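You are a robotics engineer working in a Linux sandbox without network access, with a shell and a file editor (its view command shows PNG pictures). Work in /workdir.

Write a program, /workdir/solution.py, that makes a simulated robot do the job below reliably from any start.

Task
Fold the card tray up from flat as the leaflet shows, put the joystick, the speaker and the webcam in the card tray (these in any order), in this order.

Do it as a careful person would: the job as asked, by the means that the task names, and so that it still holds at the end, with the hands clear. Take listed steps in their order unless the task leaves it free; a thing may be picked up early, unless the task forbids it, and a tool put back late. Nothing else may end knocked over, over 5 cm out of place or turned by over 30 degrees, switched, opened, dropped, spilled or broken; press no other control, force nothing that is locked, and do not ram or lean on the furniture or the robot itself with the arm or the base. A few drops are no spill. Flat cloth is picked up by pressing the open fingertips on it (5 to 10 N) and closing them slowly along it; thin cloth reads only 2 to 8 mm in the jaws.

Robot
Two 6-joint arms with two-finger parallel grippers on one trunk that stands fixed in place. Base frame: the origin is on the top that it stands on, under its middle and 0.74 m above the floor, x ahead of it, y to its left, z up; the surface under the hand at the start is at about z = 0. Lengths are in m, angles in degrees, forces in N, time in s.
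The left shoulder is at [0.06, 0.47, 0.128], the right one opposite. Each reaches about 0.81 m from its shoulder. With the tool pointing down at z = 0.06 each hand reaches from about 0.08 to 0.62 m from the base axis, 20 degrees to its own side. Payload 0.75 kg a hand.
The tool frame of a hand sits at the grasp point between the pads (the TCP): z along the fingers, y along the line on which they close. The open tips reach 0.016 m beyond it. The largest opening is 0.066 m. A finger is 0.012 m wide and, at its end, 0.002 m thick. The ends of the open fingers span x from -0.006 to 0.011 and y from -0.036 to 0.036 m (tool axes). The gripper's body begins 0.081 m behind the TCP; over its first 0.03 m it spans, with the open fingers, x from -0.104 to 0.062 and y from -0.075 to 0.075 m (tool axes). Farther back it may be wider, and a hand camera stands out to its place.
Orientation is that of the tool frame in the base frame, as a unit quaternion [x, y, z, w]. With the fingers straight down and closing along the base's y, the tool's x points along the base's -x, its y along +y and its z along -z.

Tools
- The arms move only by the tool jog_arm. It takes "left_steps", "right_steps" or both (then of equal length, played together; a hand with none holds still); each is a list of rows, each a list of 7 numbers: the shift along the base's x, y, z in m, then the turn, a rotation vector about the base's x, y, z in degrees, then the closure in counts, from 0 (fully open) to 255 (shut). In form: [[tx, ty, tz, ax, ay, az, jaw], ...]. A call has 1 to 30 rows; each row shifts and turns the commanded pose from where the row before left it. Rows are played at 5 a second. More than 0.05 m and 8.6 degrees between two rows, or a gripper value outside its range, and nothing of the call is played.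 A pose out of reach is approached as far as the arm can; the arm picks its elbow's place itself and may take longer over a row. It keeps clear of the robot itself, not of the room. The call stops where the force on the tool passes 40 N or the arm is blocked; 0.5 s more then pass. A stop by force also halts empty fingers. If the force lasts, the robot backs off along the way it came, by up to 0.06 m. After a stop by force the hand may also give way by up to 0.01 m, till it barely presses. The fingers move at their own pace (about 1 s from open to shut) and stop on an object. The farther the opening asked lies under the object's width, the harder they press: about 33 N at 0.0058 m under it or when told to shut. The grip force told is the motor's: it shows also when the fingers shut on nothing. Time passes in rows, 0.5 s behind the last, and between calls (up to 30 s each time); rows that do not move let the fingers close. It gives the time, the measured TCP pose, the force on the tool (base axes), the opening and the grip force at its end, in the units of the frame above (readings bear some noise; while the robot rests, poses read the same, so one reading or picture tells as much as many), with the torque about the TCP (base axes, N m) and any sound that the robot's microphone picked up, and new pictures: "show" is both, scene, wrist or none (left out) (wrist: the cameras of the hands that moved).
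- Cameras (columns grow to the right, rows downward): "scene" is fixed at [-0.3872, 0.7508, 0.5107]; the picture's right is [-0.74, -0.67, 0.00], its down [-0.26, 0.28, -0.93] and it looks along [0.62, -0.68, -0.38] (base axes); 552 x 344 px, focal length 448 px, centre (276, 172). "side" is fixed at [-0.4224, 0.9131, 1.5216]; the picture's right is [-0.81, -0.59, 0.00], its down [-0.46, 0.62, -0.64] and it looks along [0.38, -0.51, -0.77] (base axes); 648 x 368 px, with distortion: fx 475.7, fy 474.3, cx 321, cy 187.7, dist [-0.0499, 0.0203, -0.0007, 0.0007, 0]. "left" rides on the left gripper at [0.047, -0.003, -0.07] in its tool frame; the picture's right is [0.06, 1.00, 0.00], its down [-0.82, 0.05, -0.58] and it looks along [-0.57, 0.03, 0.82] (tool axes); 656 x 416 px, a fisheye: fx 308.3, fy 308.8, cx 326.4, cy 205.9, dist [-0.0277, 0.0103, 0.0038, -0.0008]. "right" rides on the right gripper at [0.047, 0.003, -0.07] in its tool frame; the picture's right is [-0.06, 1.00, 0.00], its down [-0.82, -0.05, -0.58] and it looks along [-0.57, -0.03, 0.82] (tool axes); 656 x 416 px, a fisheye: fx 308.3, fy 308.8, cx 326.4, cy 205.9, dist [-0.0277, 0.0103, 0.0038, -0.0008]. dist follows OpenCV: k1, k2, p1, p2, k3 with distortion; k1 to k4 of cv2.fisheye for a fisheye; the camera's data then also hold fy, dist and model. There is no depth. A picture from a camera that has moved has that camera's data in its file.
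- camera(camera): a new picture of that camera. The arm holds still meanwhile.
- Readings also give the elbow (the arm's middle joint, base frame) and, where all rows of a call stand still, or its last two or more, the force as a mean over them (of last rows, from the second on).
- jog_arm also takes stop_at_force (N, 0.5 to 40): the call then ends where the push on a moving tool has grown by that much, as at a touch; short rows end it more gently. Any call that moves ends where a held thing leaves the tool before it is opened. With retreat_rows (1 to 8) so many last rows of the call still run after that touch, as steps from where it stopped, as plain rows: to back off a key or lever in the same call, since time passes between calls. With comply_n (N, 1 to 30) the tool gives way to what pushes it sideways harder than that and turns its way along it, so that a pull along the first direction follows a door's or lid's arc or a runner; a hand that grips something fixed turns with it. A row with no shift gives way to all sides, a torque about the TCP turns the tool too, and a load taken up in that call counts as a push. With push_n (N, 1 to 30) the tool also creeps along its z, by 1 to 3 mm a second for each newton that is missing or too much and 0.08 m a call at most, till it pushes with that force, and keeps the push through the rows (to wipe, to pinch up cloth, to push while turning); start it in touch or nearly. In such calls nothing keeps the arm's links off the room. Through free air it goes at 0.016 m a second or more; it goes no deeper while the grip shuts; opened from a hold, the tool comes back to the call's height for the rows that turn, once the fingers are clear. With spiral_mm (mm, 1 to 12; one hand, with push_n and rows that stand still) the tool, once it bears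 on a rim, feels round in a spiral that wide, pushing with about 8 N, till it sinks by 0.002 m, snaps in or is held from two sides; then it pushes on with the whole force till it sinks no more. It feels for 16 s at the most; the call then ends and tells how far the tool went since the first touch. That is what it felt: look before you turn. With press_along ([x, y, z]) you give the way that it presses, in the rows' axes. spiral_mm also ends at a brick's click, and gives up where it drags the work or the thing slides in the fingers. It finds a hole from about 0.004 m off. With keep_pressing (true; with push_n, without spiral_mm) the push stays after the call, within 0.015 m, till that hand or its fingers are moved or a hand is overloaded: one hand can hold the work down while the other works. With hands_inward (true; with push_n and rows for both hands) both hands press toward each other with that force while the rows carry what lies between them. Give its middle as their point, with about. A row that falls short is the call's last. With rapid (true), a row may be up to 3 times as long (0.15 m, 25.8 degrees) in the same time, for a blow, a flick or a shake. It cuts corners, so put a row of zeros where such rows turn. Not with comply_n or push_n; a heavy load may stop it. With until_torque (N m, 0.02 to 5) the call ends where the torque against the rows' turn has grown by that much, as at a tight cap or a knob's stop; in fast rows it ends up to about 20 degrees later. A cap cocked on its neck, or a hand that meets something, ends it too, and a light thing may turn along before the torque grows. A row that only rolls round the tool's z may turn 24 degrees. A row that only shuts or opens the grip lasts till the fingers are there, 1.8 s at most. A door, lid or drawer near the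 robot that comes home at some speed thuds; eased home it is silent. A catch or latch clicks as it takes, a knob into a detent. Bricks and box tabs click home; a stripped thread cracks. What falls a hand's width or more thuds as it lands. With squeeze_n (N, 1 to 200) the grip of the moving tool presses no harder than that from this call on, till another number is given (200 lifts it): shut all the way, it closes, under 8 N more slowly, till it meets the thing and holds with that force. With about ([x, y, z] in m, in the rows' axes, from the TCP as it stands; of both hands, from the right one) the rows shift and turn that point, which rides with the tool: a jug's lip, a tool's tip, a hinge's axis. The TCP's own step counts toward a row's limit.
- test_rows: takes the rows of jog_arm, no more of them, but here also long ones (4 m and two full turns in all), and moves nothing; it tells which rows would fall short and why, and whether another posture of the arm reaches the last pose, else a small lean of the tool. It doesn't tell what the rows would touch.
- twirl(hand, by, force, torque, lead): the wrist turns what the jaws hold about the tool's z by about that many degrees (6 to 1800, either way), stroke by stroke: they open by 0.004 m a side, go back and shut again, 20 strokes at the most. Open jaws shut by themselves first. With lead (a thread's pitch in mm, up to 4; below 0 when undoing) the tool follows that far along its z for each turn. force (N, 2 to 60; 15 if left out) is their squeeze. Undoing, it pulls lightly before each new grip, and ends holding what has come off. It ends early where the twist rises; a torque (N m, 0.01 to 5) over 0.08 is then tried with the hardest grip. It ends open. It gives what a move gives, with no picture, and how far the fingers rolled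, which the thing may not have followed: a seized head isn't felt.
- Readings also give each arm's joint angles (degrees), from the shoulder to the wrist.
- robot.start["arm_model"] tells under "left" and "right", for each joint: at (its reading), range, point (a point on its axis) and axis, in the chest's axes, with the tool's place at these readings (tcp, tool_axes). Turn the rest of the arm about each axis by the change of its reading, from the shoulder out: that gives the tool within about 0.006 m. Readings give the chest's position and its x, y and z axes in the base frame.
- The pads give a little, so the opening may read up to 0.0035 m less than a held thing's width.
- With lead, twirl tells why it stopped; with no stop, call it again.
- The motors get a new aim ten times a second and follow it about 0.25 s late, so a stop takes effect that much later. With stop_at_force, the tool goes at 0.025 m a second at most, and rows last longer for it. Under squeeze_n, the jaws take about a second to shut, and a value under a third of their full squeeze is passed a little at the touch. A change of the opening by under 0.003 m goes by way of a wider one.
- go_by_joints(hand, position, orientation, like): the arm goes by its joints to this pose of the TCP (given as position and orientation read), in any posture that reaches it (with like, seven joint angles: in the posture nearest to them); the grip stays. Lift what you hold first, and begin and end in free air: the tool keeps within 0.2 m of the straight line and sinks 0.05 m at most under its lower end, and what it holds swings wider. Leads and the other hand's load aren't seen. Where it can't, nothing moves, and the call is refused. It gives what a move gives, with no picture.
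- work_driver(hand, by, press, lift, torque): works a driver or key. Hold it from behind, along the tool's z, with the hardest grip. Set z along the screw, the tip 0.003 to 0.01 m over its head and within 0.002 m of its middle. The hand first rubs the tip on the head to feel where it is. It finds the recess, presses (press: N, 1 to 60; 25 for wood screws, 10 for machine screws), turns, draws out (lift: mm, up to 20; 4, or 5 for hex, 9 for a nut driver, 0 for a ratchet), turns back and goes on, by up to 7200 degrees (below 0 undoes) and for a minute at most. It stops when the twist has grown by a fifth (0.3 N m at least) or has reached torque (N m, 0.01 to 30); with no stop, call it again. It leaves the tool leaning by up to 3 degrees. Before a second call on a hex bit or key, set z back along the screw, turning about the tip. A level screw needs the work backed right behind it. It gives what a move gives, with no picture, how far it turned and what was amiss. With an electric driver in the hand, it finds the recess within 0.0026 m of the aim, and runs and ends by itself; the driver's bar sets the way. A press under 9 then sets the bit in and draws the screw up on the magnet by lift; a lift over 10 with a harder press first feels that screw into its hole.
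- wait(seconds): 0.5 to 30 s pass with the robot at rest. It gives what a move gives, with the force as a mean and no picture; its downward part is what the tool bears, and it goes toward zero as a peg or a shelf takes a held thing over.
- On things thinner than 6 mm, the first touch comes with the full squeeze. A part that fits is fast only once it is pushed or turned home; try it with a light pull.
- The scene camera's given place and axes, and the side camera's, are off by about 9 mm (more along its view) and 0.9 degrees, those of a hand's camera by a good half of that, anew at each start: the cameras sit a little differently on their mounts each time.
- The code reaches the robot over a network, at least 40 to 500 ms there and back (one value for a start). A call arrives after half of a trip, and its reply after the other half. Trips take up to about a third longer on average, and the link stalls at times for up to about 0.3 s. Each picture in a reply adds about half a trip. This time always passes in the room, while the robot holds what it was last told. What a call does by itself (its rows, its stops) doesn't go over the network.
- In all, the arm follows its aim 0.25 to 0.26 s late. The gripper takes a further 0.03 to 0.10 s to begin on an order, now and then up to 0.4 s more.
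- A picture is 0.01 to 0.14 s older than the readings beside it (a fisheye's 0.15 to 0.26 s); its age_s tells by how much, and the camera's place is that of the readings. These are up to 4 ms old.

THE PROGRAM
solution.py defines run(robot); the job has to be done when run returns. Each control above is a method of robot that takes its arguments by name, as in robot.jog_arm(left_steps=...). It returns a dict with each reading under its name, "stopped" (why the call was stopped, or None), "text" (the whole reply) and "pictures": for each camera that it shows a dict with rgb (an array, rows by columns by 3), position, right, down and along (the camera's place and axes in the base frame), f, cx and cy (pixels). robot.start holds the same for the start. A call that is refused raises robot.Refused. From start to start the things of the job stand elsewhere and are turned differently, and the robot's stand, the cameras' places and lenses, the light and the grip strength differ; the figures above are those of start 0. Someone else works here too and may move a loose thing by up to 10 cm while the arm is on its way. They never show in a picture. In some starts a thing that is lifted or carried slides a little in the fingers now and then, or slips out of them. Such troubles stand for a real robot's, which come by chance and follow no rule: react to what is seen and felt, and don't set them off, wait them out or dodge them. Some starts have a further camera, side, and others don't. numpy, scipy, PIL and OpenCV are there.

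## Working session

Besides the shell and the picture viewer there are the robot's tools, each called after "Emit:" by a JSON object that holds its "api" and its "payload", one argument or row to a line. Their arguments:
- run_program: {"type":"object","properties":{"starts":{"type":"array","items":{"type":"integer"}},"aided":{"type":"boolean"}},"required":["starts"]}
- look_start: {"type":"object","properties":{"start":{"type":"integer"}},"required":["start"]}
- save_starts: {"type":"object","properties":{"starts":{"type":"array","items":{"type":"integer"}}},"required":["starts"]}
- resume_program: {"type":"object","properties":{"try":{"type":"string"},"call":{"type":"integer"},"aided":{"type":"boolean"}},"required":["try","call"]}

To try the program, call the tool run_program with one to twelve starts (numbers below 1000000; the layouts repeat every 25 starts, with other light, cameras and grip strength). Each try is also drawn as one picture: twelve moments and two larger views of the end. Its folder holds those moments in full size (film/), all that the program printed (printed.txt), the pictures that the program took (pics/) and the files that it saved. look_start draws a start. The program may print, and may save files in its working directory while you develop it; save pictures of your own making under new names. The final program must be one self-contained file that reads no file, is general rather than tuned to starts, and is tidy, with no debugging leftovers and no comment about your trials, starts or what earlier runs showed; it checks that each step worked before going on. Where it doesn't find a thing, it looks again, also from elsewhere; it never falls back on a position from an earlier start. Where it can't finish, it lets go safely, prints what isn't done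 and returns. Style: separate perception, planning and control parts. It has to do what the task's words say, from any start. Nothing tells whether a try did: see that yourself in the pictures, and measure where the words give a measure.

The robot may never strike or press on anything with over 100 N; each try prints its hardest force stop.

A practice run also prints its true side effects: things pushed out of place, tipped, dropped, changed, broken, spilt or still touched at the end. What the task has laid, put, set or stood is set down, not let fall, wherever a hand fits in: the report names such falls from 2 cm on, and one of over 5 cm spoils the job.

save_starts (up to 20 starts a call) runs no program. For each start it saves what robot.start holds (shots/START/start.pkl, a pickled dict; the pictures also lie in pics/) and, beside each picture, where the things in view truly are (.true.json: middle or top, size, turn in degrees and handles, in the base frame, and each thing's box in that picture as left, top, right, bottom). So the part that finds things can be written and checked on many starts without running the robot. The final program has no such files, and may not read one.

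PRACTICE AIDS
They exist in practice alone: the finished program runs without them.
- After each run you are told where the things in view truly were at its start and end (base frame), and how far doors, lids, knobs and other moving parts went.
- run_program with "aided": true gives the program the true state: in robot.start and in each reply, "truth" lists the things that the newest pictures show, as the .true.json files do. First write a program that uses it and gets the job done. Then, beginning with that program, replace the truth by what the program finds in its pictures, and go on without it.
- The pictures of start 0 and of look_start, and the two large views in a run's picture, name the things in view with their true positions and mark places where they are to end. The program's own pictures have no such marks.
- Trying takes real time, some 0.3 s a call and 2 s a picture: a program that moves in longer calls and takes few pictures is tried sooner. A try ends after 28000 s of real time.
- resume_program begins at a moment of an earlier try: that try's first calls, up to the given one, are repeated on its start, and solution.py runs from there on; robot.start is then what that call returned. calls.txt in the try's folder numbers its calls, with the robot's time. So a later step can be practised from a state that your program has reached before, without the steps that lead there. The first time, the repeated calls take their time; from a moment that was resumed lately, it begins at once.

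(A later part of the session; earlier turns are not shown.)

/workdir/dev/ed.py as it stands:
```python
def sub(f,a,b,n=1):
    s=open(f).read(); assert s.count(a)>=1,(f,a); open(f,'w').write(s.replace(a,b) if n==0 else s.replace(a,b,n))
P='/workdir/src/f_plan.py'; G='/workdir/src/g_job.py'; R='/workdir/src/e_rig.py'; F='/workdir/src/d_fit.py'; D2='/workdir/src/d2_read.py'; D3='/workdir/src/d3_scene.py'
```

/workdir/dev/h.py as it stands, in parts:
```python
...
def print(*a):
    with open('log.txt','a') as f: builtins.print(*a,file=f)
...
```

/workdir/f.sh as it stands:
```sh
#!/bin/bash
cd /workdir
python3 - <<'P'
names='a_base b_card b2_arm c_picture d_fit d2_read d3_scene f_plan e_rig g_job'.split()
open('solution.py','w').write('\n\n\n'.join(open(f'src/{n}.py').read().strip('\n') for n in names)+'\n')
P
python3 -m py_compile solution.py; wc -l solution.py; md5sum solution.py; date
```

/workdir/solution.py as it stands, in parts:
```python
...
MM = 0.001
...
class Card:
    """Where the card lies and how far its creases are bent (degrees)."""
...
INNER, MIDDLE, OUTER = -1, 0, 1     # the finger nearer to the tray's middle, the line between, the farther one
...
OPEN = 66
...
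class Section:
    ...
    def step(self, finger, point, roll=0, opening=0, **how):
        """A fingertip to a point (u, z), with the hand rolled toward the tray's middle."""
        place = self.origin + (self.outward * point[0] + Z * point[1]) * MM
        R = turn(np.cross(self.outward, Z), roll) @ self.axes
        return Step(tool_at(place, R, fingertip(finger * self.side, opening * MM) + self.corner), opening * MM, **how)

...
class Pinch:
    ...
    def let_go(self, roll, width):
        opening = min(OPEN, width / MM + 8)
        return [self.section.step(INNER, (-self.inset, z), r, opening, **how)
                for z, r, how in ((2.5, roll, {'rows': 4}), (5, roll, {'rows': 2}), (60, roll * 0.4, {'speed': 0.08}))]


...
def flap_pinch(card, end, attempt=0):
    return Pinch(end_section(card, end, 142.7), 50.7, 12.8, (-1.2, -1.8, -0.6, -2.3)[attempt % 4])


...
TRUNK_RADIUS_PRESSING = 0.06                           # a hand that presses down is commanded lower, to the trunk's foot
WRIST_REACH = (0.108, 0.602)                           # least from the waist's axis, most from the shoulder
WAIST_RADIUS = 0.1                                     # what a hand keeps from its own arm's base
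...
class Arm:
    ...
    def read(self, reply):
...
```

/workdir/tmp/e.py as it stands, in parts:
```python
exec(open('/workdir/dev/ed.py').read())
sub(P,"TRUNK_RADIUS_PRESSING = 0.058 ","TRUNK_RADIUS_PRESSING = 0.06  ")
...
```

```bash
cd /workdir && python3 - <<'E'
exec(open('dev/ed.py').read())
sub(P,"WRIST_REACH = (0.108, 0.602)","WRIST_REACH = (0.134, 0.602)")
sub(P,'''        opening = min(OPEN, width / MM + 8)
        return [self.section.step(INNER, (-self.inset, z), r, opening, **how)
                for z, r, how in ((2.5, roll, {'rows': 4}), (5, roll, {'rows': 2}), (60, roll * 0.4, {'speed': 0.08}))]
''','''        """In two stages, since the inner finger of a rolled hand opens toward the table."""
        loose, clear = np.minimum(OPEN, width / MM + np.array([4, 8]))
        return [self.section.step(INNER, (-self.inset, 2.5), roll, loose, rows=3),
                self.section.step(INNER, (-self.inset, 5), roll, clear, rows=3),
                self.section.step(INNER, (-self.inset, 60), roll * 0.4, clear, speed=0.08)]
''')
E
./f.sh; cp solution.py tmp/final_064.py; python3 -c "
from solution import *
print([s.opening for s in flap_pinch(Card(np.zeros(3)),'left').let_go(30,0.055)])"
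```

```text
2051 solution.py
cd7bdcd47bf01eb52f6a823880ffbc39  solution.py
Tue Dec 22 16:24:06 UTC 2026
[np.float64(0.059000000000000004), np.float64(0.063), np.float64(0.063)]
```

Emit:
{"api": "run_program", "payload": {
  "starts": [81243,512348,96022,730013,222214,14119,365505,48803,657324,890011]
}}

```text
start 81243: the program ran to its end; ended at 740 s after 247 calls; force stops 0; side effects: none; picture: runs/064_start81243/film.png
truly, at the start (base frame, m): card tray middle [0.134, 0.098, 0.001], turned -91.0 degrees; joystick middle [0.136, -0.319, 0.02], turned 2.0 degrees; card tray inside top [0.138, 0.098, 0.002], turned -91.0 degrees; speaker middle [0.134, -0.255, 0.014], turned 2.0 degrees; webcam middle [0.132, -0.187, 0.018], turned 2.0 degrees; folding leaflet middle [0.387, 0.001, 0.133], turned -88.0 degrees; card tray right back ear middle [0.22, -0.027, 0.001], turned to 0.0 degrees (shut 90.0, open 0.0); card tray back wall middle [0.224, 0.096, 0.001], turned to 0.0 degrees (shut 90.0, open 0.0); card tray right outer wall middle [0.132, -0.022, 0.001], turned to 0.0 degrees (shut 90.0, open 0.0); card tray right wall top middle [0.131, -0.048, 0.001], turned to 0.0 degrees (shut 90.0, open 0.0); card tray right inner wall middle [0.131, -0.073, 0.001], turned to 0.0 degrees (shut 90.0, open 0.0); card tray left back ear middle [0.225, 0.218, 0.001], turned to 0.0 degrees (shut 90.0, open 0.0); card tray right front ear middle [0.044, -0.023, 0.001], turned to 0.0 degrees (shut 90.0, open 0.0); card tray front wall middle [0.045, 0.099, 0.001], turned to 0.0 degrees (shut 90.0, open 0.0); kit parts tray middle [0.134, -0.259, 0.006], turned 2.0 degrees; card tray left outer wall middle [0.137, 0.217, 0.001], turned to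 0.0 degrees (shut 90.0, open 0.0)
truly, at the end (base frame, m): card tray middle [0.182, 0.009, 0.001], turned -90.0 degrees; joystick middle [0.181, -0.045, 0.018], turned -5.0 degrees; card tray inside top [0.186, 0.009, 0.002], turned -90.0 degrees; speaker middle [0.182, 0.008, 0.012], turned 2.0 degrees; webcam middle [0.181, 0.062, 0.016], turned 1.0 degrees; kit parts tray middle [0.134, -0.259, 0.006], turned 2.0 degrees; card tray left wall top middle [0.182, 0.103, 0.048], turned to 88.4 degrees (shut 90.0, open 0.0); card tray right wall top middle [0.182, -0.085, 0.048], turned to 89.1 degrees (shut 90.0, open 0.0); card tray left outer wall middle [0.182, 0.105, 0.025], turned to 89.4 degrees (shut 90.0, open 0.0); card tray left front ear middle [0.145, 0.103, 0.024], turned to 89.6 degrees (shut 90.0, open 0.0); card tray left inner wall middle [0.182, 0.1, 0.025], turned to 90.7 degrees (shut 90.0, open 0.0); card tray left back ear middle [0.22, 0.103, 0.024], turned to 89.6 degrees (shut 90.0, open 0.0); card tray right outer wall middle [0.182, -0.087, 0.025], turned to 89.4 degrees (shut 90.0, open 0.0); card tray right inner wall middle [0.182, -0.082, 0.025], turned to 90.0 degrees (shut 90.0, open 0.0); card tray right back ear middle [0.22, -0.084, 0.024], turned to 89.6 degrees (shut 90.0, open 0.0); card tray front wall middle [0.116, 0.009, 0.025], turned to 88.1 degrees (shut 90.0, open 0.0)
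truly, parts that move: card tray right back ear turns from 90 (shut) to 0 (open) degrees: 0 at the start, -20.4 to 146.4 on the way, 89.6 at the end; card tray back wall turns from 90 (shut) to 0 (open) degrees: 0 at the start, 0 to 146.3 on the way, 88.9 at the end; card tray right outer wall turns from 90 (shut) to 0 (open) degrees: 0 at the start, -0.2 to 89.8 on the way, 89.4 at the end; card tray right wall top turns from 90 (shut) to 0 (open) degrees: 0 at the start, 0 to 100.7 on the way, 89.1 at the end; card tray right inner wall turns from 90 (shut) to 0 (open) degrees: 0 at the start, 0 to 105.7 on the way, 90 at the end; card tray left back ear turns from 90 (shut) to 0 (open) degrees: 0 at the start, -20.4 to 146.8 on the way, 89.6 at the end; card tray right front ear turns from 90 (shut) to 0 (open) degrees: 0 at the start, -17.8 to 145.5 on the way, 89.6 at the end; card tray front wall turns from 90 (shut) to 0 (open) degrees: 0 at the start, 0 to 145.3 on the way, 88.1 at the end

start 512348: the program ran to its end; ended at 829 s after 290 calls; force stops 1, the hardest at 42 N; side effects: none; picture: runs/064_start512348/film.png
truly, at the start (base frame, m): card tray middle [0.138, 0.02, 0.001], turned -93.0 degrees; joystick middle [0.285, -0.293, 0.02], turned 121.0 degrees; card tray inside top [0.142, 0.019, 0.002], turned -93.0 degrees; speaker middle [0.23, -0.326, 0.014], turned 121.0 degrees; webcam middle [0.172, -0.361, 0.018], turned 121.0 degrees; folding leaflet middle [0.388, 0.026, 0.133], turned -107.0 degrees; card tray back wall middle [0.227, 0.015, 0.001], turned to 0.0 degrees (shut 90.0, open 0.0); card tray right back ear middle [0.219, -0.107, 0.001], turned to 0.0 degrees (shut 90.0, open 0.0); kit parts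 tray middle [0.234, -0.324, 0.006], turned 121.0 degrees; card tray left back ear middle [0.232, 0.137, 0.001], turned to 0.0 degrees (shut 90.0, open 0.0); card tray right outer wall middle [0.131, -0.1, 0.001], turned to 0.0 degrees (shut 90.0, open 0.0); card tray right wall top middle [0.13, -0.126, 0.001], turned to 0.0 degrees (shut 90.0, open 0.0); card tray left outer wall middle [0.144, 0.139, 0.001], turned to 0.0 degrees (shut 90.0, open 0.0); card tray right inner wall middle [0.129, -0.151, 0.001], turned to 0.0 degrees (shut 90.0, open 0.0); card tray left wall top middle [0.145, 0.165, 0.001], turned to 0.0 degrees (shut 90.0, open 0.0); card tray front wall middle [0.048, 0.024, 0.001], turned to 0.0 degrees (shut 90.0, open 0.0)
truly, at the end (base frame, m): card tray middle [0.171, 0.01, 0.001], turned -89.0 degrees; joystick middle [0.17, 0.06, 0.018], turned 91.0 degrees; card tray inside top [0.175, 0.01, 0.002], turned -89.0 degrees; speaker middle [0.17, -0.042, 0.012], turned 122.0 degrees; webcam middle [0.172, 0.006, 0.016], turned 91.0 degrees; card tray left wall top middle [0.169, 0.104, 0.048], turned to 89.7 degrees (shut 90.0, open 0.0); card tray right wall top middle [0.172, -0.084, 0.048], turned to 87.9 degrees (shut 90.0, open 0.0); card tray left outer wall middle [0.169, 0.106, 0.025], turned to 89.4 degrees (shut 90.0, open 0.0); card tray left front ear middle [0.131, 0.103, 0.025], turned to 89.5 degrees (shut 90.0, open 0.0); card tray left inner wall middle [0.17, 0.101, 0.025], turned to 89.5 degrees (shut 90.0, open 0.0); kit parts tray middle [0.233, -0.324, 0.006], turned 121.0 degrees; card tray left back ear middle [0.207, 0.104, 0.024], turned to 89.6 degrees (shut 90.0, open 0.0); card tray right outer wall middle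 [0.172, -0.086, 0.025], turned to 89.4 degrees (shut 90.0, open 0.0); card tray right front ear middle [0.134, -0.084, 0.025], turned to 89.5 degrees (shut 90.0, open 0.0); card tray right inner wall middle [0.172, -0.081, 0.025], turned to 91.2 degrees (shut 90.0, open 0.0); card tray right back ear middle [0.21, -0.083, 0.024], turned to 89.6 degrees (shut 90.0, open 0.0)
truly, parts that move: card tray back wall turns from 90 (shut) to 0 (open) degrees: 0 at the start, 0 to 145.2 on the way, 88.6 at the end; card tray right back ear turns from 90 (shut) to 0 (open) degrees: 0 at the start, -16.8 to 146.5 on the way, 89.6 at the end; card tray left back ear turns from 90 (shut) to 0 (open) degrees: 0 at the start, -16.8 to 148 on the way, 89.6 at the end; card tray right outer wall turns from 90 (shut) to 0 (open) degrees: 0 at the start, -0.2 to 90.5 on the way, 89.4 at the end; card tray right wall top turns from 90 (shut) to 0 (open) degrees: 0 at the start, -0.1 to 100.5 on the way, 87.9 at the end; card tray left outer wall turns from 90 (shut) to 0 (open) degrees: 0 at the start, -0.2 to 90.6 on the way, 89.4 at the end; card tray right inner wall turns from 90 (shut) to 0 (open) degrees: 0 at the start, -0.4 to 106.1 on the way, 91.2 at the end; card tray left wall top turns from 90 (shut) to 0 (open) degrees: 0 at the start, 0 to 100.7 on the way, 89.7 at the end
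raise_flap left: stopped in row 2 (left hand): the force on the tool passed its limit at 42 N (the readings are from after the stop); the commanded pose is now the measured one

start 96022: the program ran to its end; ended at 770 s after 251 calls; force stops 0; side effects: none; picture: runs/064_start96022/film.png
truly, at the start (base frame, m): card tray middle [0.149, 0.066, 0.001], turned -90.0 degrees; joystick middle [0.215, -0.236, 0.02], turned -115.0 degrees; card tray inside top [0.153, 0.066, 0.002], turned -90.0 degrees; speaker middle [0.273, -0.263, 0.014], turned -115.0 degrees; webcam middle [0.335, -0.291, 0.018], turned -115.0 degrees; folding leaflet middle [0.367, 0.124, 0.133], turned -88.0 degrees; card tray right back ear middle [0.236, -0.057, 0.001], turned to 0.0 degrees (shut 90.0, open 0.0); card tray back wall middle [0.238, 0.066, 0.001], turned to 0.0 degrees (shut 90.0, open 0.0); card tray right outer wall middle [0.148, -0.053, 0.001], turned to 0.0 degrees (shut 90.0, open 0.0); card tray right wall top middle [0.148, -0.079, 0.001], turned to 0.0 degrees (shut 90.0, open 0.0); card tray right inner wall middle [0.148, -0.105, 0.001], turned to 0.0 degrees (shut 90.0, open 0.0); card tray left back ear middle [0.237, 0.188, 0.001], turned to 0.0 degrees (shut 90.0, open 0.0); kit parts tray middle [0.27, -0.261, 0.006], turned -115.0 degrees; card tray right front ear middle [0.06, -0.056, 0.001], turned to 0.0 degrees (shut 90.0, open 0.0); card tray left outer wall middle [0.149, 0.186, 0.001], turned to 0.0 degrees (shut 90.0, open 0.0); card tray front wall middle [0.059, 0.066, 0.001], turned to 0.0 degrees (shut 90.0, open 0.0)
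truly, at the end (base frame, m): card tray middle [0.178, 0.008, 0.001], turned -91.0 degrees; joystick middle [0.176, -0.046, 0.018], turned -93.0 degrees; card tray inside top [0.182, 0.008, 0.002], turned -91.0 degrees; speaker middle [0.177, 0.007, 0.012], turned -115.0 degrees; webcam middle [0.176, 0.062, 0.016], turned -92.0 degrees; card tray left wall top middle [0.179, 0.102, 0.048], turned to 87.9 degrees (shut 90.0, open 0.0); card tray right wall top middle [0.176, -0.086, 0.048], turned to 87.4 degrees (shut 90.0, open 0.0); card tray left outer wall middle [0.179, 0.104, 0.025], turned to 89.4 degrees (shut 90.0, open 0.0); card tray left front ear middle [0.141, 0.102, 0.025], turned to 89.5 degrees (shut 90.0, open 0.0); card tray left inner wall middle [0.179, 0.099, 0.025], turned to 91.2 degrees (shut 90.0, open 0.0); kit parts tray middle [0.27, -0.261, 0.006], turned -115.0 degrees; card tray left back ear middle [0.217, 0.101, 0.024], turned to 89.6 degrees (shut 90.0, open 0.0); card tray right outer wall middle [0.176, -0.088, 0.025], turned to 89.4 degrees (shut 90.0, open 0.0); card tray right front ear middle [0.138, -0.085, 0.025], turned to 89.5 degrees (shut 90.0, open 0.0); card tray right inner wall middle [0.176, -0.083, 0.025], turned to 91.7 degrees (shut 90.0, open 0.0); card tray right back ear middle [0.214, -0.086, 0.024], turned to 89.6 degrees (shut 90.0, open 0.0)
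truly, parts that move: card tray right back ear turns from 90 (shut) to 0 (open) degrees: 0 at the start, -16.2 to 146.1 on the way, 89.6 at the end; card tray back wall turns from 90 (shut) to 0 (open) degrees: 0 at the start, 0 to 145.1 on the way, 88.8 at the end; card tray right outer wall turns from 90 (shut) to 0 (open) degrees: 0 at the start, -0.2 to 90.5 on the way, 89.4 at the end; card tray right wall top turns from 90 (shut) to 0 (open) degrees: 0 at the start, 0 to 88.9 on the way, 87.4 at the end; card tray right inner wall turns from 90 (shut) to 0 (open) degrees: 0 at the start, 0 to 108.9 on the way, 91.7 at the end; card tray left back ear turns from 90 (shut) to 0 (open) degrees: 0 at the start, -16.2 to 146.7 on the way, 89.6 at the end; card tray right front ear turns from 90 (shut) to 0 (open) degrees: 0 at the start, -21.4 to 145.5 on the way, 89.5 at the end; card tray left outer wall turns from 90 (shut) to 0 (open) degrees: 0 at the start, -0.4 to 90.5 on the way, 89.4 at the end

start 730013: the program ran to its end; ended at 676 s after 241 calls; force stops 0; side effects: none; picture: runs/064_start730013/film.png
truly, at the start (base frame, m): card tray middle [0.154, 0.087, 0.001], turned -89.0 degrees; joystick middle [0.205, -0.248, 0.02], turned -83.0 degrees; card tray inside top [0.158, 0.087, 0.002], turned -89.0 degrees; speaker middle [0.269, -0.239, 0.014], turned -83.0 degrees; webcam middle [0.336, -0.231, 0.018], turned -83.0 degrees; folding leaflet middle [0.377, 0.101, 0.133], turned -88.0 degrees; card tray back wall middle [0.244, 0.088, 0.001], turned to 0.0 degrees (shut 90.0, open 0.0); card tray right back ear middle [0.244, -0.034, 0.001], turned to 0.0 degrees (shut 90.0, open 0.0); card tray left back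 ear middle [0.24, 0.211, 0.001], turned to 0.0 degrees (shut 90.0, open 0.0); card tray right outer wall middle [0.156, -0.032, 0.001], turned to 0.0 degrees (shut 90.0, open 0.0); card tray right wall top middle [0.156, -0.058, 0.001], turned to 0.0 degrees (shut 90.0, open 0.0); card tray right inner wall middle [0.156, -0.084, 0.001], turned to 0.0 degrees (shut 90.0, open 0.0); card tray left outer wall middle [0.152, 0.206, 0.001], turned to 0.0 degrees (shut 90.0, open 0.0); kit parts tray middle [0.265, -0.24, 0.006], turned -83.0 degrees; card tray left wall top middle [0.152, 0.232, 0.001], turned to 0.0 degrees (shut 90.0, open 0.0); card tray front wall middle [0.064, 0.086, 0.001], turned to 0.0 degrees (shut 90.0, open 0.0)
truly, at the end (base frame, m): card tray middle [0.181, 0.008, 0.001], turned -90.0 degrees; joystick middle [0.18, -0.046, 0.018], turned -90.0 degrees; card tray inside top [0.185, 0.008, 0.002], turned -90.0 degrees; speaker middle [0.181, 0.006, 0.012], turned -68.0 degrees; webcam middle [0.182, 0.057, 0.016], turned -90.0 degrees; card tray left wall top middle [0.181, 0.102, 0.048], turned to 88.9 degrees (shut 90.0, open 0.0); card tray right wall top middle [0.181, -0.086, 0.048], turned to 89.8 degrees (shut 90.0, open 0.0); kit parts tray middle [0.265, -0.24, 0.006], turned -83.0 degrees; card tray left outer wall middle [0.181, 0.104, 0.025], turned to 89.4 degrees (shut 90.0, open 0.0); card tray left front ear middle [0.143, 0.102, 0.025], turned to 89.5 degrees (shut 90.0, open 0.0); card tray left inner wall middle [0.181, 0.099, 0.025], turned to 90.2 degrees (shut 90.0, open 0.0); card tray right outer wall middle [0.181, -0.088, 0.025], turned to 89.4 degrees (shut 90.0, open 0.0); card tray right front ear middle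 [0.142, -0.086, 0.025], turned to 89.5 degrees (shut 90.0, open 0.0); card tray left back ear middle [0.219, 0.102, 0.025], turned to 89.5 degrees (shut 90.0, open 0.0); card tray right inner wall middle [0.181, -0.083, 0.025], turned to 89.3 degrees (shut 90.0, open 0.0); card tray right back ear middle [0.219, -0.086, 0.025], turned to 89.5 degrees (shut 90.0, open 0.0)
truly, parts that move: card tray back wall turns from 90 (shut) to 0 (open) degrees: 0 at the start, 0 to 143.7 on the way, 87.2 at the end; card tray right back ear turns from 90 (shut) to 0 (open) degrees: 0 at the start, -12.8 to 147.2 on the way, 89.5 at the end; card tray left back ear turns from 90 (shut) to 0 (open) degrees: 0 at the start, -12.8 to 140.6 on the way, 89.5 at the end; card tray right outer wall turns from 90 (shut) to 0 (open) degrees: 0 at the start, -0.2 to 89.8 on the way, 89.4 at the end; card tray right wall top turns from 90 (shut) to 0 (open) degrees: 0 at the start, 0 to 97.3 on the way, 89.8 at the end; card tray right inner wall turns from 90 (shut) to 0 (open) degrees: 0 at the start, 0 to 106.5 on the way, 89.3 at the end; card tray left outer wall turns from 90 (shut) to 0 (open) degrees: 0 at the start, -0.2 to 90.5 on the way, 89.4 at the end; card tray left wall top turns from 90 (shut) to 0 (open) degrees: 0 at the start, 0 to 99.9 on the way, 88.9 at the end

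start 222214: the program ran to its end; ended at 657 s after 232 calls; force stops 0; side effects: none; picture: runs/064_start222214/film.png
truly, at the start (base frame, m): card tray middle [0.166, 0.095, 0.001], turned -100.0 degrees; joystick middle [0.04, -0.278, 0.02], turned -100.0 degrees; card tray inside top [0.17, 0.095, 0.002], turned -100.0 degrees; speaker middle [0.103, -0.289, 0.014], turned -100.0 degrees; webcam middle [0.17, -0.302, 0.018], turned -100.0 degrees; purple plug middle [0.536, 0.501, 0.007], turned 90.0 degrees; purple plug middle [0.536, 0.559, 0.007], turned 90.0 degrees; yellow plug middle [0.538, 0.617, 0.007], turned 90.0 degrees; kit parts tray middle [0.099, -0.289, 0.006], turned -100.0 degrees; yellow plug middle [0.538, 0.675, 0.007], turned 90.0 degrees; purple lead middle [0.648, 0.53, 0.003]; card tray left inner wall middle [0.196, 0.263, 0.001], turned to 0.0 degrees (shut 90.0, open 0.0); white plug middle [0.536, 0.733, 0.007], turned 90.0 degrees; card tray left back ear middle [0.274, 0.2, 0.001], turned to 0.0 degrees (shut 90.0, open 0.0); yellow lead middle [0.648, 0.646, 0.003]; card tray left wall top middle [0.192, 0.238, 0.001], turned to 0.0 degrees (shut 90.0, open 0.0)
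truly, at the end (base frame, m): card tray middle [0.175, 0.0, 0.001], turned -90.0 degrees; joystick middle [0.177, -0.002, 0.018], turned -92.0 degrees; card tray inside top [0.179, 0.0, 0.002], turned -90.0 degrees; speaker middle [0.173, -0.053, 0.012], turned -101.0 degrees; webcam middle [0.174, 0.051, 0.016], turned -92.0 degrees; card tray left wall top middle [0.175, 0.094, 0.048], turned to 88.3 degrees (shut 90.0, open 0.0); kit parts tray middle [0.1, -0.289, 0.006], turned -101.0 degrees; card tray right wall top middle [0.174, -0.094, 0.048], turned to 88.2 degrees (shut 90.0, open 0.0); card tray left outer wall middle [0.175, 0.096, 0.025], turned to 89.4 degrees (shut 90.0, open 0.0); card tray left front ear middle [0.136, 0.094, 0.025], turned to 89.5 degrees (shut 90.0, open 0.0); card tray left inner wall middle [0.175, 0.091, 0.025], turned to 90.8 degrees (shut 90.0, open 0.0); card tray right outer wall middle [0.174, -0.096, 0.025], turned to 89.4 degrees (shut 90.0, open 0.0); card tray left back ear middle [0.213, 0.094, 0.024], turned to 89.5 degrees (shut 90.0, open 0.0); card tray right front ear middle [0.136, -0.094, 0.025], turned to 89.5 degrees (shut 90.0, open 0.0); card tray right inner wall middle [0.175, -0.091, 0.025], turned to 90.9 degrees (shut 90.0, open 0.0); card tray right back ear middle [0.212, -0.094, 0.024], turned to 89.5 degrees (shut 90.0, open 0.0)
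truly, parts that move: card tray left inner wall turns from 90 (shut) to 0 (open) degrees: 0 at the start, 0 to 106.8 on the way, 90.8 at the end; card tray left back ear turns from 90 (shut) to 0 (open) degrees: 0 at the start, -15.3 to 146 on the way, 89.5 at the end; card tray left wall top turns from 90 (shut) to 0 (open) degrees: 0 at the start, 0 to 89.8 on the way, 88.3 at the end; card tray left outer wall turns from 90 (shut) to 0 (open) degrees: 0 at the start, -0.1 to 90.3 on the way, 89.4 at the end; card tray left front ear turns from 90 (shut) to 0 (open) degrees: 0 at the start, -18 to 144.6 on the way, 89.5 at the end; card tray front wall turns from 90 (shut) to 0 (open) degrees: 0 at the start, 0 to 145.4 on the way, 86 at the end; card tray right inner wall turns from 90 (shut) to 0 (open) degrees: 0 at the start, 0 to 106.6 on the way, 90.9 at the end; card tray back wall turns from 90 (shut) to 0 (open) degrees: 0 at the start, 0 to 144.9 on the way, 87.4 at the end

start 14119: the program ran to its end; ended at 698 s after 249 calls; force stops 0; side effects: none; picture: runs/064_start14119/film.png
truly, at the start (base frame, m): card tray middle [0.132, 0.073, 0.001], turned -89.0 degrees; joystick middle [0.251, -0.318, 0.02], turned 61.0 degrees; card tray inside top [0.136, 0.073, 0.002], turned -89.0 degrees; speaker middle [0.195, -0.287, 0.014], turned 61.0 degrees; webcam middle [0.135, -0.255, 0.018], turned 61.0 degrees; purple plug middle [0.536, 0.501, 0.007], turned 90.0 degrees; purple plug middle [0.536, 0.559, 0.007], turned 90.0 degrees; kit parts tray middle [0.198, -0.289, 0.006], turned 61.0 degrees; yellow plug middle [0.538, 0.617, 0.007], turned 90.0 degrees; yellow plug middle [0.538, 0.675, 0.007], turned 90.0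 degrees; purple lead middle [0.648, 0.53, 0.003]; white plug middle [0.536, 0.733, 0.007], turned 90.0 degrees; yellow lead middle [0.648, 0.646, 0.003]; wiring chart middle [0.286, 0.82, 0.133], turned 90.0 degrees; card tray left back ear middle [0.219, 0.196, 0.001], turned to 0.0 degrees (shut 90.0, open 0.0); folding leaflet middle [0.407, 0.086, 0.133], turned -80.0 degrees
truly, at the end (base frame, m): card tray middle [0.179, 0.009, 0.001], turned -90.0 degrees; joystick middle [0.175, 0.06, 0.018], turned 90.0 degrees; card tray inside top [0.183, 0.009, 0.002], turned -90.0 degrees; speaker middle [0.175, 0.001, 0.012], turned 59.0 degrees; webcam middle [0.177, -0.042, 0.016], turned 90.0 degrees; card tray left wall top middle [0.179, 0.103, 0.048], turned to 89.8 degrees (shut 90.0, open 0.0); kit parts tray middle [0.198, -0.289, 0.006], turned 61.0 degrees; card tray right wall top middle [0.179, -0.084, 0.048], turned to 88.3 degrees (shut 90.0, open 0.0); card tray left front ear middle [0.14, 0.103, 0.025], turned to 89.5 degrees (shut 90.0, open 0.0); card tray left outer wall middle [0.179, 0.105, 0.025], turned to 89.4 degrees (shut 90.0, open 0.0); card tray left inner wall middle [0.179, 0.1, 0.025], turned to 89.3 degrees (shut 90.0, open 0.0); card tray left back ear middle [0.217, 0.103, 0.024], turned to 89.6 degrees (shut 90.0, open 0.0); card tray right outer wall middle [0.179, -0.087, 0.025], turned to 89.4 degrees (shut 90.0, open 0.0); card tray right front ear middle [0.14, -0.084, 0.025], turned to 89.5 degrees (shut 90.0, open 0.0); card tray right inner wall middle [0.179, -0.081, 0.025], turned to 90.8 degrees (shut 90.0, open 0.0); card tray right back ear middle [0.217, -0.084, 0.024], turned to 89.6 degrees (shut 90.0, open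 0.0)
truly, parts that move: card tray left back ear turns from 90 (shut) to 0 (open) degrees: 0 at the start, -19.4 to 141.8 on the way, 89.6 at the end; card tray left wall top turns from 90 (shut) to 0 (open) degrees: 0 at the start, 0 to 100.2 on the way, 89.8 at the end; card tray left inner wall turns from 90 (shut) to 0 (open) degrees: 0 at the start, 0 to 106 on the way, 89.3 at the end; card tray left outer wall turns from 90 (shut) to 0 (open) degrees: 0 at the start, -0.2 to 90.5 on the way, 89.4 at the end; card tray left front ear turns from 90 (shut) to 0 (open) degrees: 0 at the start, -22.4 to 139.6 on the way, 89.5 at the end; card tray right inner wall turns from 90 (shut) to 0 (open) degrees: 0 at the start, 0 to 110.6 on the way, 90.8 at the end; card tray right wall top turns from 90 (shut) to 0 (open) degrees: 0 at the start, 0 to 100.1 on the way, 88.3 at the end; card tray back wall turns from 90 (shut) to 0 (open) degrees: 0 at the start, 0 to 146 on the way, 87.8 at the end

start 365505: the program ran to its end; ended at 656 s after 232 calls; force stops 0; side effects: none; picture: runs/064_start365505/film.png
truly, at the start (base frame, m): card tray middle [0.165, 0.062, 0.001], turned -90.0 degrees; joystick middle [0.184, -0.221, 0.02], turned 136.0 degrees; card tray inside top [0.169, 0.062, 0.002], turned -90.0 degrees; speaker middle [0.139, -0.267, 0.014], turned 136.0 degrees; webcam middle [0.092, -0.316, 0.018], turned 136.0 degrees; purple plug middle [0.536, 0.501, 0.007], turned 90.0 degrees; purple plug middle [0.536, 0.559, 0.007], turned 90.0 degrees; kit parts tray middle [0.142, -0.264, 0.006], turned 136.0 degrees; yellow plug middle [0.538, 0.617, 0.007], turned 90.0 degrees; yellow plug middle [0.538, 0.675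, 0.007], turned 90.0 degrees; purple lead middle [0.648, 0.53, 0.003]; card tray right inner wall middle [0.165, -0.109, 0.001], turned to 0.0 degrees (shut 90.0, open 0.0); card tray right back ear middle [0.253, -0.06, 0.001], turned to 0.0 degrees (shut 90.0, open 0.0); white plug middle [0.536, 0.733, 0.007], turned 90.0 degrees; card tray right wall top middle [0.165, -0.083, 0.001], turned to 0.0 degrees (shut 90.0, open 0.0); yellow lead middle [0.648, 0.646, 0.003]
truly, at the end (base frame, m): card tray middle [0.184, 0.009, 0.001], turned -89.0 degrees; joystick middle [0.183, 0.06, 0.018], turned 92.0 degrees; card tray inside top [0.188, 0.009, 0.002], turned -89.0 degrees; speaker middle [0.185, -0.044, 0.012], turned 142.0 degrees; webcam middle [0.183, 0.006, 0.016], turned -180.0 degrees; kit parts tray middle [0.142, -0.265, 0.006], turned 136.0 degrees; card tray left wall top middle [0.183, 0.103, 0.048], turned to 89.7 degrees (shut 90.0, open 0.0); card tray right wall top middle [0.185, -0.084, 0.048], turned to 89.3 degrees (shut 90.0, open 0.0); card tray left front ear middle [0.144, 0.102, 0.025], turned to 89.5 degrees (shut 90.0, open 0.0); card tray left outer wall middle [0.183, 0.105, 0.025], turned to 89.4 degrees (shut 90.0, open 0.0); card tray left inner wall middle [0.183, 0.1, 0.025], turned to 89.4 degrees (shut 90.0, open 0.0); card tray left back ear middle [0.22, 0.103, 0.024], turned to 89.6 degrees (shut 90.0, open 0.0); card tray right front ear middle [0.146, -0.085, 0.025], turned to 89.5 degrees (shut 90.0, open 0.0); card tray right outer wall middle [0.185, -0.087, 0.025], turned to 89.4 degrees (shut 90.0, open 0.0); card tray right inner wall middle [0.185, -0.082, 0.025], turned to 89.8 degrees (shut 90.0, open 0.0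); card tray right back ear middle [0.222, -0.084, 0.024], turned to 89.6 degrees (shut 90.0, open 0.0)
truly, parts that move: card tray right inner wall turns from 90 (shut) to 0 (open) degrees: 0 at the start, 0 to 106.8 on the way, 89.8 at the end; card tray right back ear turns from 90 (shut) to 0 (open) degrees: 0 at the start, -14.7 to 146 on the way, 89.6 at the end; card tray right wall top turns from 90 (shut) to 0 (open) degrees: 0 at the start, 0 to 90.9 on the way, 89.3 at the end; card tray left inner wall turns from 90 (shut) to 0 (open) degrees: 0 at the start, 0 to 110.3 on the way, 89.4 at the end; card tray left wall top turns from 90 (shut) to 0 (open) degrees: 0 at the start, 0 to 97.3 on the way, 89.7 at the end; card tray left outer wall turns from 90 (shut) to 0 (open) degrees: 0 at the start, -0.2 to 90.5 on the way, 89.4 at the end; card tray left front ear turns from 90 (shut) to 0 (open) degrees: 0 at the start, -20 to 146.7 on the way, 89.5 at the end; card tray left back ear turns from 90 (shut) to 0 (open) degrees: 0 at the start, -14.7 to 144.8 on the way, 89.6 at the end

start 48803: the program ran to its end; ended at 706 s after 258 calls; force stops 0; side effects: none; picture: runs/064_start48803/film.png
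truly, at the start (base frame, m): card tray middle [0.13, 0.1, 0.001], turned -90.0 degrees; joystick middle [0.032, -0.176, 0.02], turned -177.0 degrees; card tray inside top [0.134, 0.1, 0.002], turned -90.0 degrees; speaker middle [0.035, -0.24, 0.014], turned -177.0 degrees; webcam middle [0.038, -0.308, 0.018], turned -177.0 degrees; purple plug middle [0.536, 0.501, 0.007], turned 90.0 degrees; purple plug middle [0.536, 0.559, 0.007], turned 90.0 degrees; yellow plug middle [0.538, 0.617, 0.007], turned 90.0 degrees; purple lead middle [0.648, 0.53, 0.003]; card tray left back ear middle [0.218, 0.222, 0.001], turned to 0.0 degrees (shut 90.0, open 0.0); yellow lead middle [0.648, 0.646, 0.003]; wiring chart middle [0.286, 0.82, 0.133], turned 90.0 degrees; card tray left inner wall middle [0.13, 0.271, 0.001], turned to 0.0 degrees (shut 90.0, open 0.0); card tray left wall top middle [0.13, 0.245, 0.001], turned to 0.0 degrees (shut 90.0, open 0.0); kit parts tray middle [0.035, -0.236, 0.006], turned -177.0 degrees; card tray left outer wall middle [0.13, 0.219, 0.001], turned to 0.0 degrees (shut 90.0, open 0.0)
truly, at the end (base frame, m): card tray middle [0.151, 0.011, 0.001], turned -91.0 degrees; joystick middle [0.144, 0.063, 0.018], turned 177.0 degrees; card tray inside top [0.155, 0.011, 0.002], turned -91.0 degrees; speaker middle [0.145, 0.014, 0.012], turned -177.0 degrees; webcam middle [0.145, -0.04, 0.016], turned 178.0 degrees; card tray left wall top middle [0.152, 0.105, 0.048], turned to 88.2 degrees (shut 90.0, open 0.0); card tray right wall top middle [0.15, -0.083, 0.048], turned to 91.6 degrees (shut 90.0, open 0.0); card tray left outer wall middle [0.152, 0.107, 0.025], turned to 89.4 degrees (shut 90.0, open 0.0); card tray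 left inner wall middle [0.152, 0.102, 0.025], turned to 91.0 degrees (shut 90.0, open 0.0); card tray left back ear middle [0.19, 0.104, 0.024], turned to 89.6 degrees (shut 90.0, open 0.0); card tray left front ear middle [0.113, 0.105, 0.025], turned to 89.5 degrees (shut 90.0, open 0.0); card tray right outer wall middle [0.15, -0.085, 0.025], turned to 89.4 degrees (shut 90.0, open 0.0); kit parts tray middle [0.035, -0.236, 0.006], turned -177.0 degrees; card tray right inner wall middle [0.15, -0.08, 0.025], turned to 87.6 degrees (shut 90.0, open 0.0); card tray right back ear middle [0.187, -0.083, 0.024], turned to 89.6 degrees (shut 90.0, open 0.0); card tray right front ear middle [0.111, -0.082, 0.025], turned to 89.5 degrees (shut 90.0, open 0.0)
truly, parts that move: card tray left back ear turns from 90 (shut) to 0 (open) degrees: 0 at the start, -13.1 to 144.2 on the way, 89.6 at the end; card tray left inner wall turns from 90 (shut) to 0 (open) degrees: 0 at the start, 0 to 105.8 on the way, 91 at the end; card tray left wall top turns from 90 (shut) to 0 (open) degrees: 0 at the start, 0 to 100 on the way, 88.2 at the end; card tray left outer wall turns from 90 (shut) to 0 (open) degrees: 0 at the start, -0.5 to 90.6 on the way, 89.4 at the end; card tray left front ear turns from 90 (shut) to 0 (open) degrees: 0 at the start, -20.2 to 143.8 on the way, 89.5 at the end; card tray back wall turns from 90 (shut) to 0 (open) degrees: 0 at the start, 0 to 143.9 on the way, 88.3 at the end; card tray right inner wall turns from 90 (shut) to 0 (open) degrees: 0 at the start, -0.1 to 106.9 on the way, 87.6 at the end; card tray front wall turns from 90 (shut) to 0 (open) degrees: 0 at the start, 0 to 146.2 on the way, 85.9 at the end

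start 657324: the program ran to its end; ended at 766 s after 283 calls; force stops 0; side effects: none; picture: runs/064_start657324/film.png
truly, at the start (base frame, m): card tray middle [0.13, 0.078, 0.001], turned -88.0 degrees; joystick middle [0.274, -0.229, 0.02], turned 109.0 degrees; card tray inside top [0.134, 0.078, 0.002], turned -88.0 degrees; speaker middle [0.213, -0.249, 0.014], turned 109.0 degrees; webcam middle [0.149, -0.271, 0.018], turned 109.0 degrees; card tray right back ear middle [0.222, -0.041, 0.001], turned to 0.0 degrees (shut 90.0, open 0.0); folding leaflet middle [0.365, 0.158, 0.133], turned -84.0 degrees; card tray back wall middle [0.22, 0.081, 0.001], turned to 0.0 degrees (shut 90.0, open 0.0); card tray right outer wall middle [0.134, -0.041, 0.001], turned to 0.0 degrees (shut 90.0, open 0.0); card tray right wall top middle [0.135, -0.067, 0.001], turned to 0.0 degrees (shut 90.0, open 0.0); card tray right inner wall middle [0.136, -0.092, 0.001], turned to 0.0 degrees (shut 90.0, open 0.0); card tray left back ear middle [0.214, 0.203, 0.001], turned to 0.0 degrees (shut 90.0, open 0.0); kit parts tray middle [0.217, -0.248, 0.006], turned 109.0 degrees; card tray front wall middle [0.041, 0.075, 0.001], turned to 0.0 degrees (shut 90.0, open 0.0); card tray left outer wall middle [0.126, 0.198, 0.001], turned to 0.0 degrees (shut 90.0, open 0.0); card tray left wall top middle [0.125, 0.223, 0.001], turned to 0.0 degrees (shut 90.0, open 0.0)
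truly, at the end (base frame, m): card tray middle [0.185, 0.013, 0.001], turned -89.0 degrees; joystick middle [0.179, 0.061, 0.018], turned 93.0 degrees; card tray inside top [0.189, 0.013, 0.002], turned -89.0 degrees; speaker middle [0.185, -0.034, 0.012], turned 108.0 degrees; webcam middle [0.181, 0.012, 0.016], turned 86.0 degrees; card tray left wall top middle [0.183, 0.107, 0.048], turned to 89.2 degrees (shut 90.0, open 0.0); kit parts tray middle [0.217, -0.248, 0.006], turned 109.0 degrees; card tray right wall top middle [0.187, -0.081, 0.048], turned to 88.8 degrees (shut 90.0, open 0.0); card tray left front ear middle [0.144, 0.106, 0.025], turned to 89.5 degrees (shut 90.0, open 0.0); card tray left outer wall middle [0.183, 0.109, 0.025], turned to 89.4 degrees (shut 90.0, open 0.0); card tray left inner wall middle [0.183, 0.104, 0.025], turned to 89.9 degrees (shut 90.0, open 0.0); card tray left back ear middle [0.221, 0.108, 0.024], turned to 89.6 degrees (shut 90.0, open 0.0); card tray right front ear middle [0.149, -0.081, 0.025], turned to 89.5 degrees (shut 90.0, open 0.0); card tray right outer wall middle [0.187, -0.083, 0.025], turned to 89.4 degrees (shut 90.0, open 0.0); card tray right inner wall middle [0.187, -0.078, 0.025], turned to 90.3 degrees (shut 90.0, open 0.0); card tray right back ear middle [0.225, -0.079, 0.024], turned to 89.6 degrees (shut 90.0, open 0.0)
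truly, parts that move: card tray right back ear turns from 90 (shut) to 0 (open) degrees: 0 at the start, -18.8 to 149.1 on the way, 89.6 at the end; card tray back wall turns from 90 (shut) to 0 (open) degrees: 0 at the start, 0 to 145.8 on the way, 88 at the end; card tray right outer wall turns from 90 (shut) to 0 (open) degrees: 0 at the start, -0.2 to 90.1 on the way, 89.4 at the end; card tray right wall top turns from 90 (shut) to 0 (open) degrees: 0 at the start, 0 to 100.5 on the way, 88.8 at the end; card tray right inner wall turns from 90 (shut) to 0 (open) degrees: 0 at the start, 0 to 111.7 on the way, 90.3 at the end; card tray left back ear turns from 90 (shut) to 0 (open) degrees: 0 at the start, -18.8 to 150.2 on the way, 89.6 at the end; card tray front wall turns from 90 (shut) to 0 (open) degrees: 0 at the start, -0.3 to 141.1 on the way, 85.9 at the end; card tray left outer wall turns from 90 (shut) to 0 (open) degrees: 0 at the start, -1.7 to 89.9 on the way, 89.4 at the end

start 890011: the program ran to its end; ended at 642 s after 230 calls; force stops 0; side effects: none; picture: runs/064_start890011/film.png
truly, at the start (base frame, m): card tray middle [0.161, 0.107, 0.001], turned -93.0 degrees; joystick middle [0.04, -0.258, 0.02], turned -54.0 degrees; card tray inside top [0.165, 0.107, 0.002], turned -93.0 degrees; speaker middle [0.092, -0.22, 0.014], turned -54.0 degrees; webcam middle [0.147, -0.18, 0.018], turned -54.0 degrees; folding leaflet middle [0.387, 0.1, 0.133], turned -100.0 degrees; card tray right back ear middle [0.241, -0.021, 0.001], turned to 0.0 degrees (shut 90.0, open 0.0); card tray back wall middle [0.25, 0.102, 0.001], turned to 0.0 degrees (shut 90.0, open 0.0); card tray right outer wall middle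 [0.153, -0.012, 0.001], turned to 0.0 degrees (shut 90.0, open 0.0); card tray right wall top middle [0.152, -0.038, 0.001], turned to 0.0 degrees (shut 90.0, open 0.0); card tray right inner wall middle [0.15, -0.063, 0.001], turned to 0.0 degrees (shut 90.0, open 0.0); card tray left back ear middle [0.256, 0.224, 0.001], turned to 0.0 degrees (shut 90.0, open 0.0); card tray left outer wall middle [0.168, 0.226, 0.001], turned to 0.0 degrees (shut 90.0, open 0.0); kit parts tray middle [0.088, -0.223, 0.006], turned -54.0 degrees; card tray right front ear middle [0.065, -0.01, 0.001], turned to 0.0 degrees (shut 90.0, open 0.0); card tray front wall middle [0.071, 0.112, 0.001], turned to 0.0 degrees (shut 90.0, open 0.0)
truly, at the end (base frame, m): card tray middle [0.175, 0.008, 0.001], turned -91.0 degrees; joystick middle [0.174, -0.047, 0.018], turned -92.0 degrees; card tray inside top [0.179, 0.008, 0.002], turned -91.0 degrees; speaker middle [0.174, 0.007, 0.012], turned -55.0 degrees; webcam middle [0.177, 0.059, 0.016], turned -92.0 degrees; card tray left wall top middle [0.177, 0.102, 0.048], turned to 88.1 degrees (shut 90.0, open 0.0); kit parts tray middle [0.088, -0.223, 0.006], turned -54.0 degrees; card tray right wall top middle [0.174, -0.086, 0.048], turned to 88.8 degrees (shut 90.0, open 0.0); card tray left outer wall middle [0.177, 0.104, 0.025], turned to 89.4 degrees (shut 90.0, open 0.0); card tray left front ear middle [0.138, 0.102, 0.024], turned to 89.5 degrees (shut 90.0, open 0.0); card tray left inner wall middle [0.176, 0.099, 0.025], turned to 91.0 degrees (shut 90.0, open 0.0); card tray right outer wall middle [0.174, -0.088, 0.025], turned to 89.4 degrees (shut 90.0, open 0.0); card tray left back ear middle [0.214, 0.101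, 0.024], turned to 89.6 degrees (shut 90.0, open 0.0); card tray right front ear middle [0.136, -0.085, 0.024], turned to 89.5 degrees (shut 90.0, open 0.0); card tray right inner wall middle [0.174, -0.083, 0.025], turned to 90.3 degrees (shut 90.0, open 0.0); card tray right back ear middle [0.212, -0.086, 0.024], turned to 89.6 degrees (shut 90.0, open 0.0)
truly, parts that move: card tray right back ear turns from 90 (shut) to 0 (open) degrees: 0 at the start, -13.6 to 144.1 on the way, 89.6 at the end; card tray back wall turns from 90 (shut) to 0 (open) degrees: 0 at the start, 0 to 144.2 on the way, 87.7 at the end; card tray right outer wall turns from 90 (shut) to 0 (open) degrees: 0 at the start, -0.2 to 90 on the way, 89.4 at the end; card tray right wall top turns from 90 (shut) to 0 (open) degrees: 0 at the start, -0.1 to 99.3 on the way, 88.8 at the end; card tray right inner wall turns from 90 (shut) to 0 (open) degrees: 0 at the start, 0 to 106.6 on the way, 90.3 at the end; card tray left back ear turns from 90 (shut) to 0 (open) degrees: 0 at the start, -13.6 to 141.1 on the way, 89.6 at the end; card tray left outer wall turns from 90 (shut) to 0 (open) degrees: 0 at the start, -0.5 to 90 on the way, 89.4 at the end; card tray right front ear turns from 90 (shut) to 0 (open) degrees: 0 at the start, -15.6 to 146 on the way, 89.5 at the end
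```

```bash
cd /workdir && md5sum solution.py tmp/final_064.py && wc -l solution.py && python -m py_compile solution.py && echo ok && ls runs | tail -12 && grep -nE "open\(|pickle|truth|imwrite|\.save\(|np\.load" solution.py | head
```

```text
cd7bdcd47bf01eb52f6a823880ffbc39  solution.py
cd7bdcd47bf01eb52f6a823880ffbc39  tmp/final_064.py
2051 solution.py
ok
063_start866671
063_start920003
064_start14119
064_start222214
064_start365505
064_start48803
064_start512348
064_start657324
064_start730013
064_start81243
064_start890011
064_start96022
```

```bash
cd /workdir && ls runs/064_start512348 && for d in runs/064_*; do echo "== $d"; tail -3 $d/printed.txt; done
```

```text
calls.txt
film
film.png
pics
printed.txt
solution.py
== runs/064_start14119
== runs/064_start222214
== runs/064_start365505
== runs/064_start48803
== runs/064_start512348
raise_flap left: stopped in row 2 (left hand): the force on the tool passed its limit at 42 N (the readings are from after the stop); the commanded pose is now the measured one
== runs/064_start657324
== runs/064_start730013
== runs/064_start81243
== runs/064_start890011
== runs/064_start96022
```

View /workdir/runs/064_start512348/film.png

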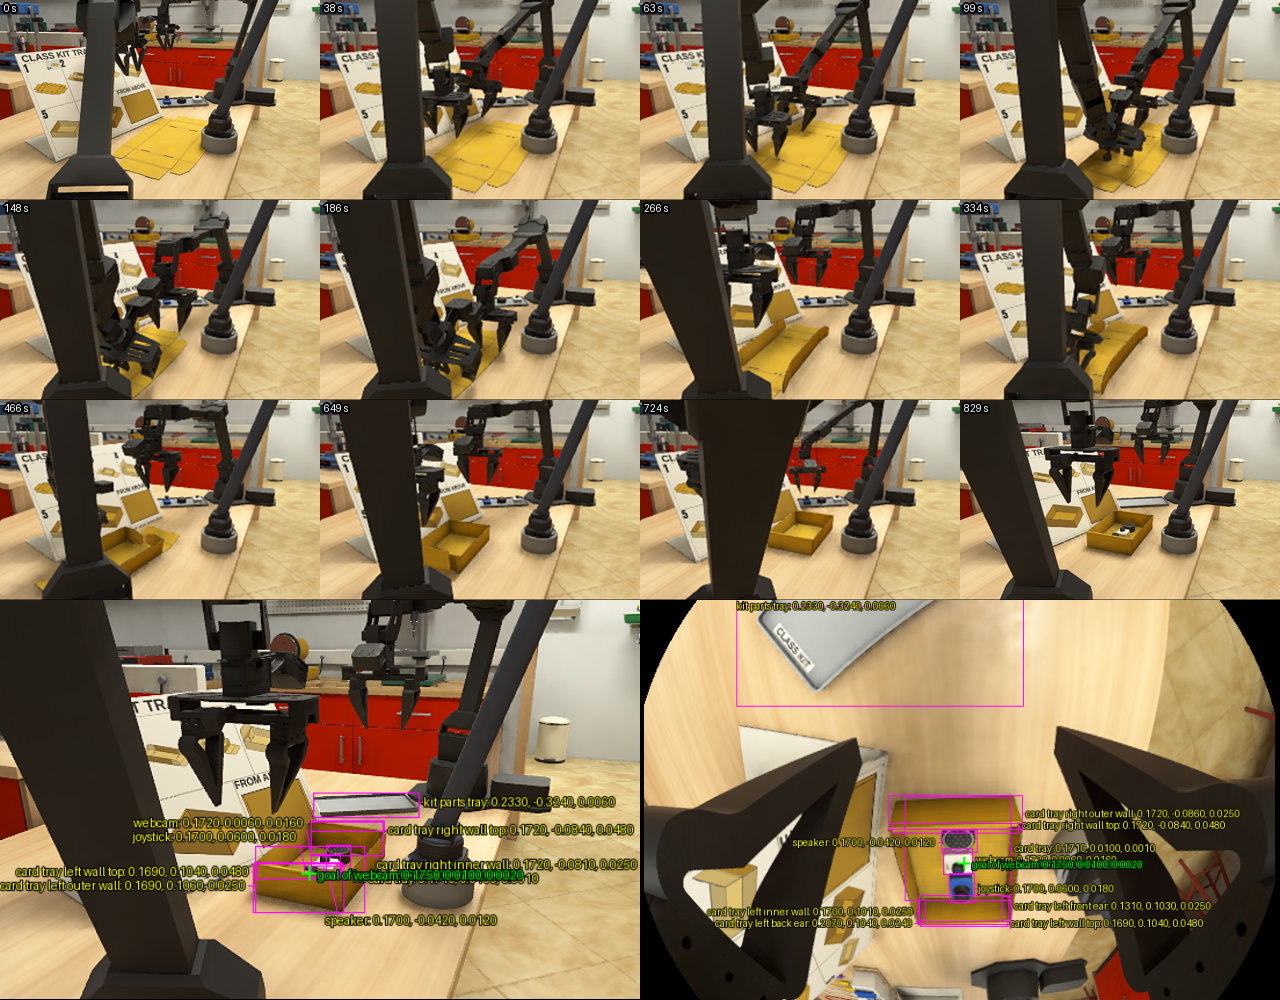

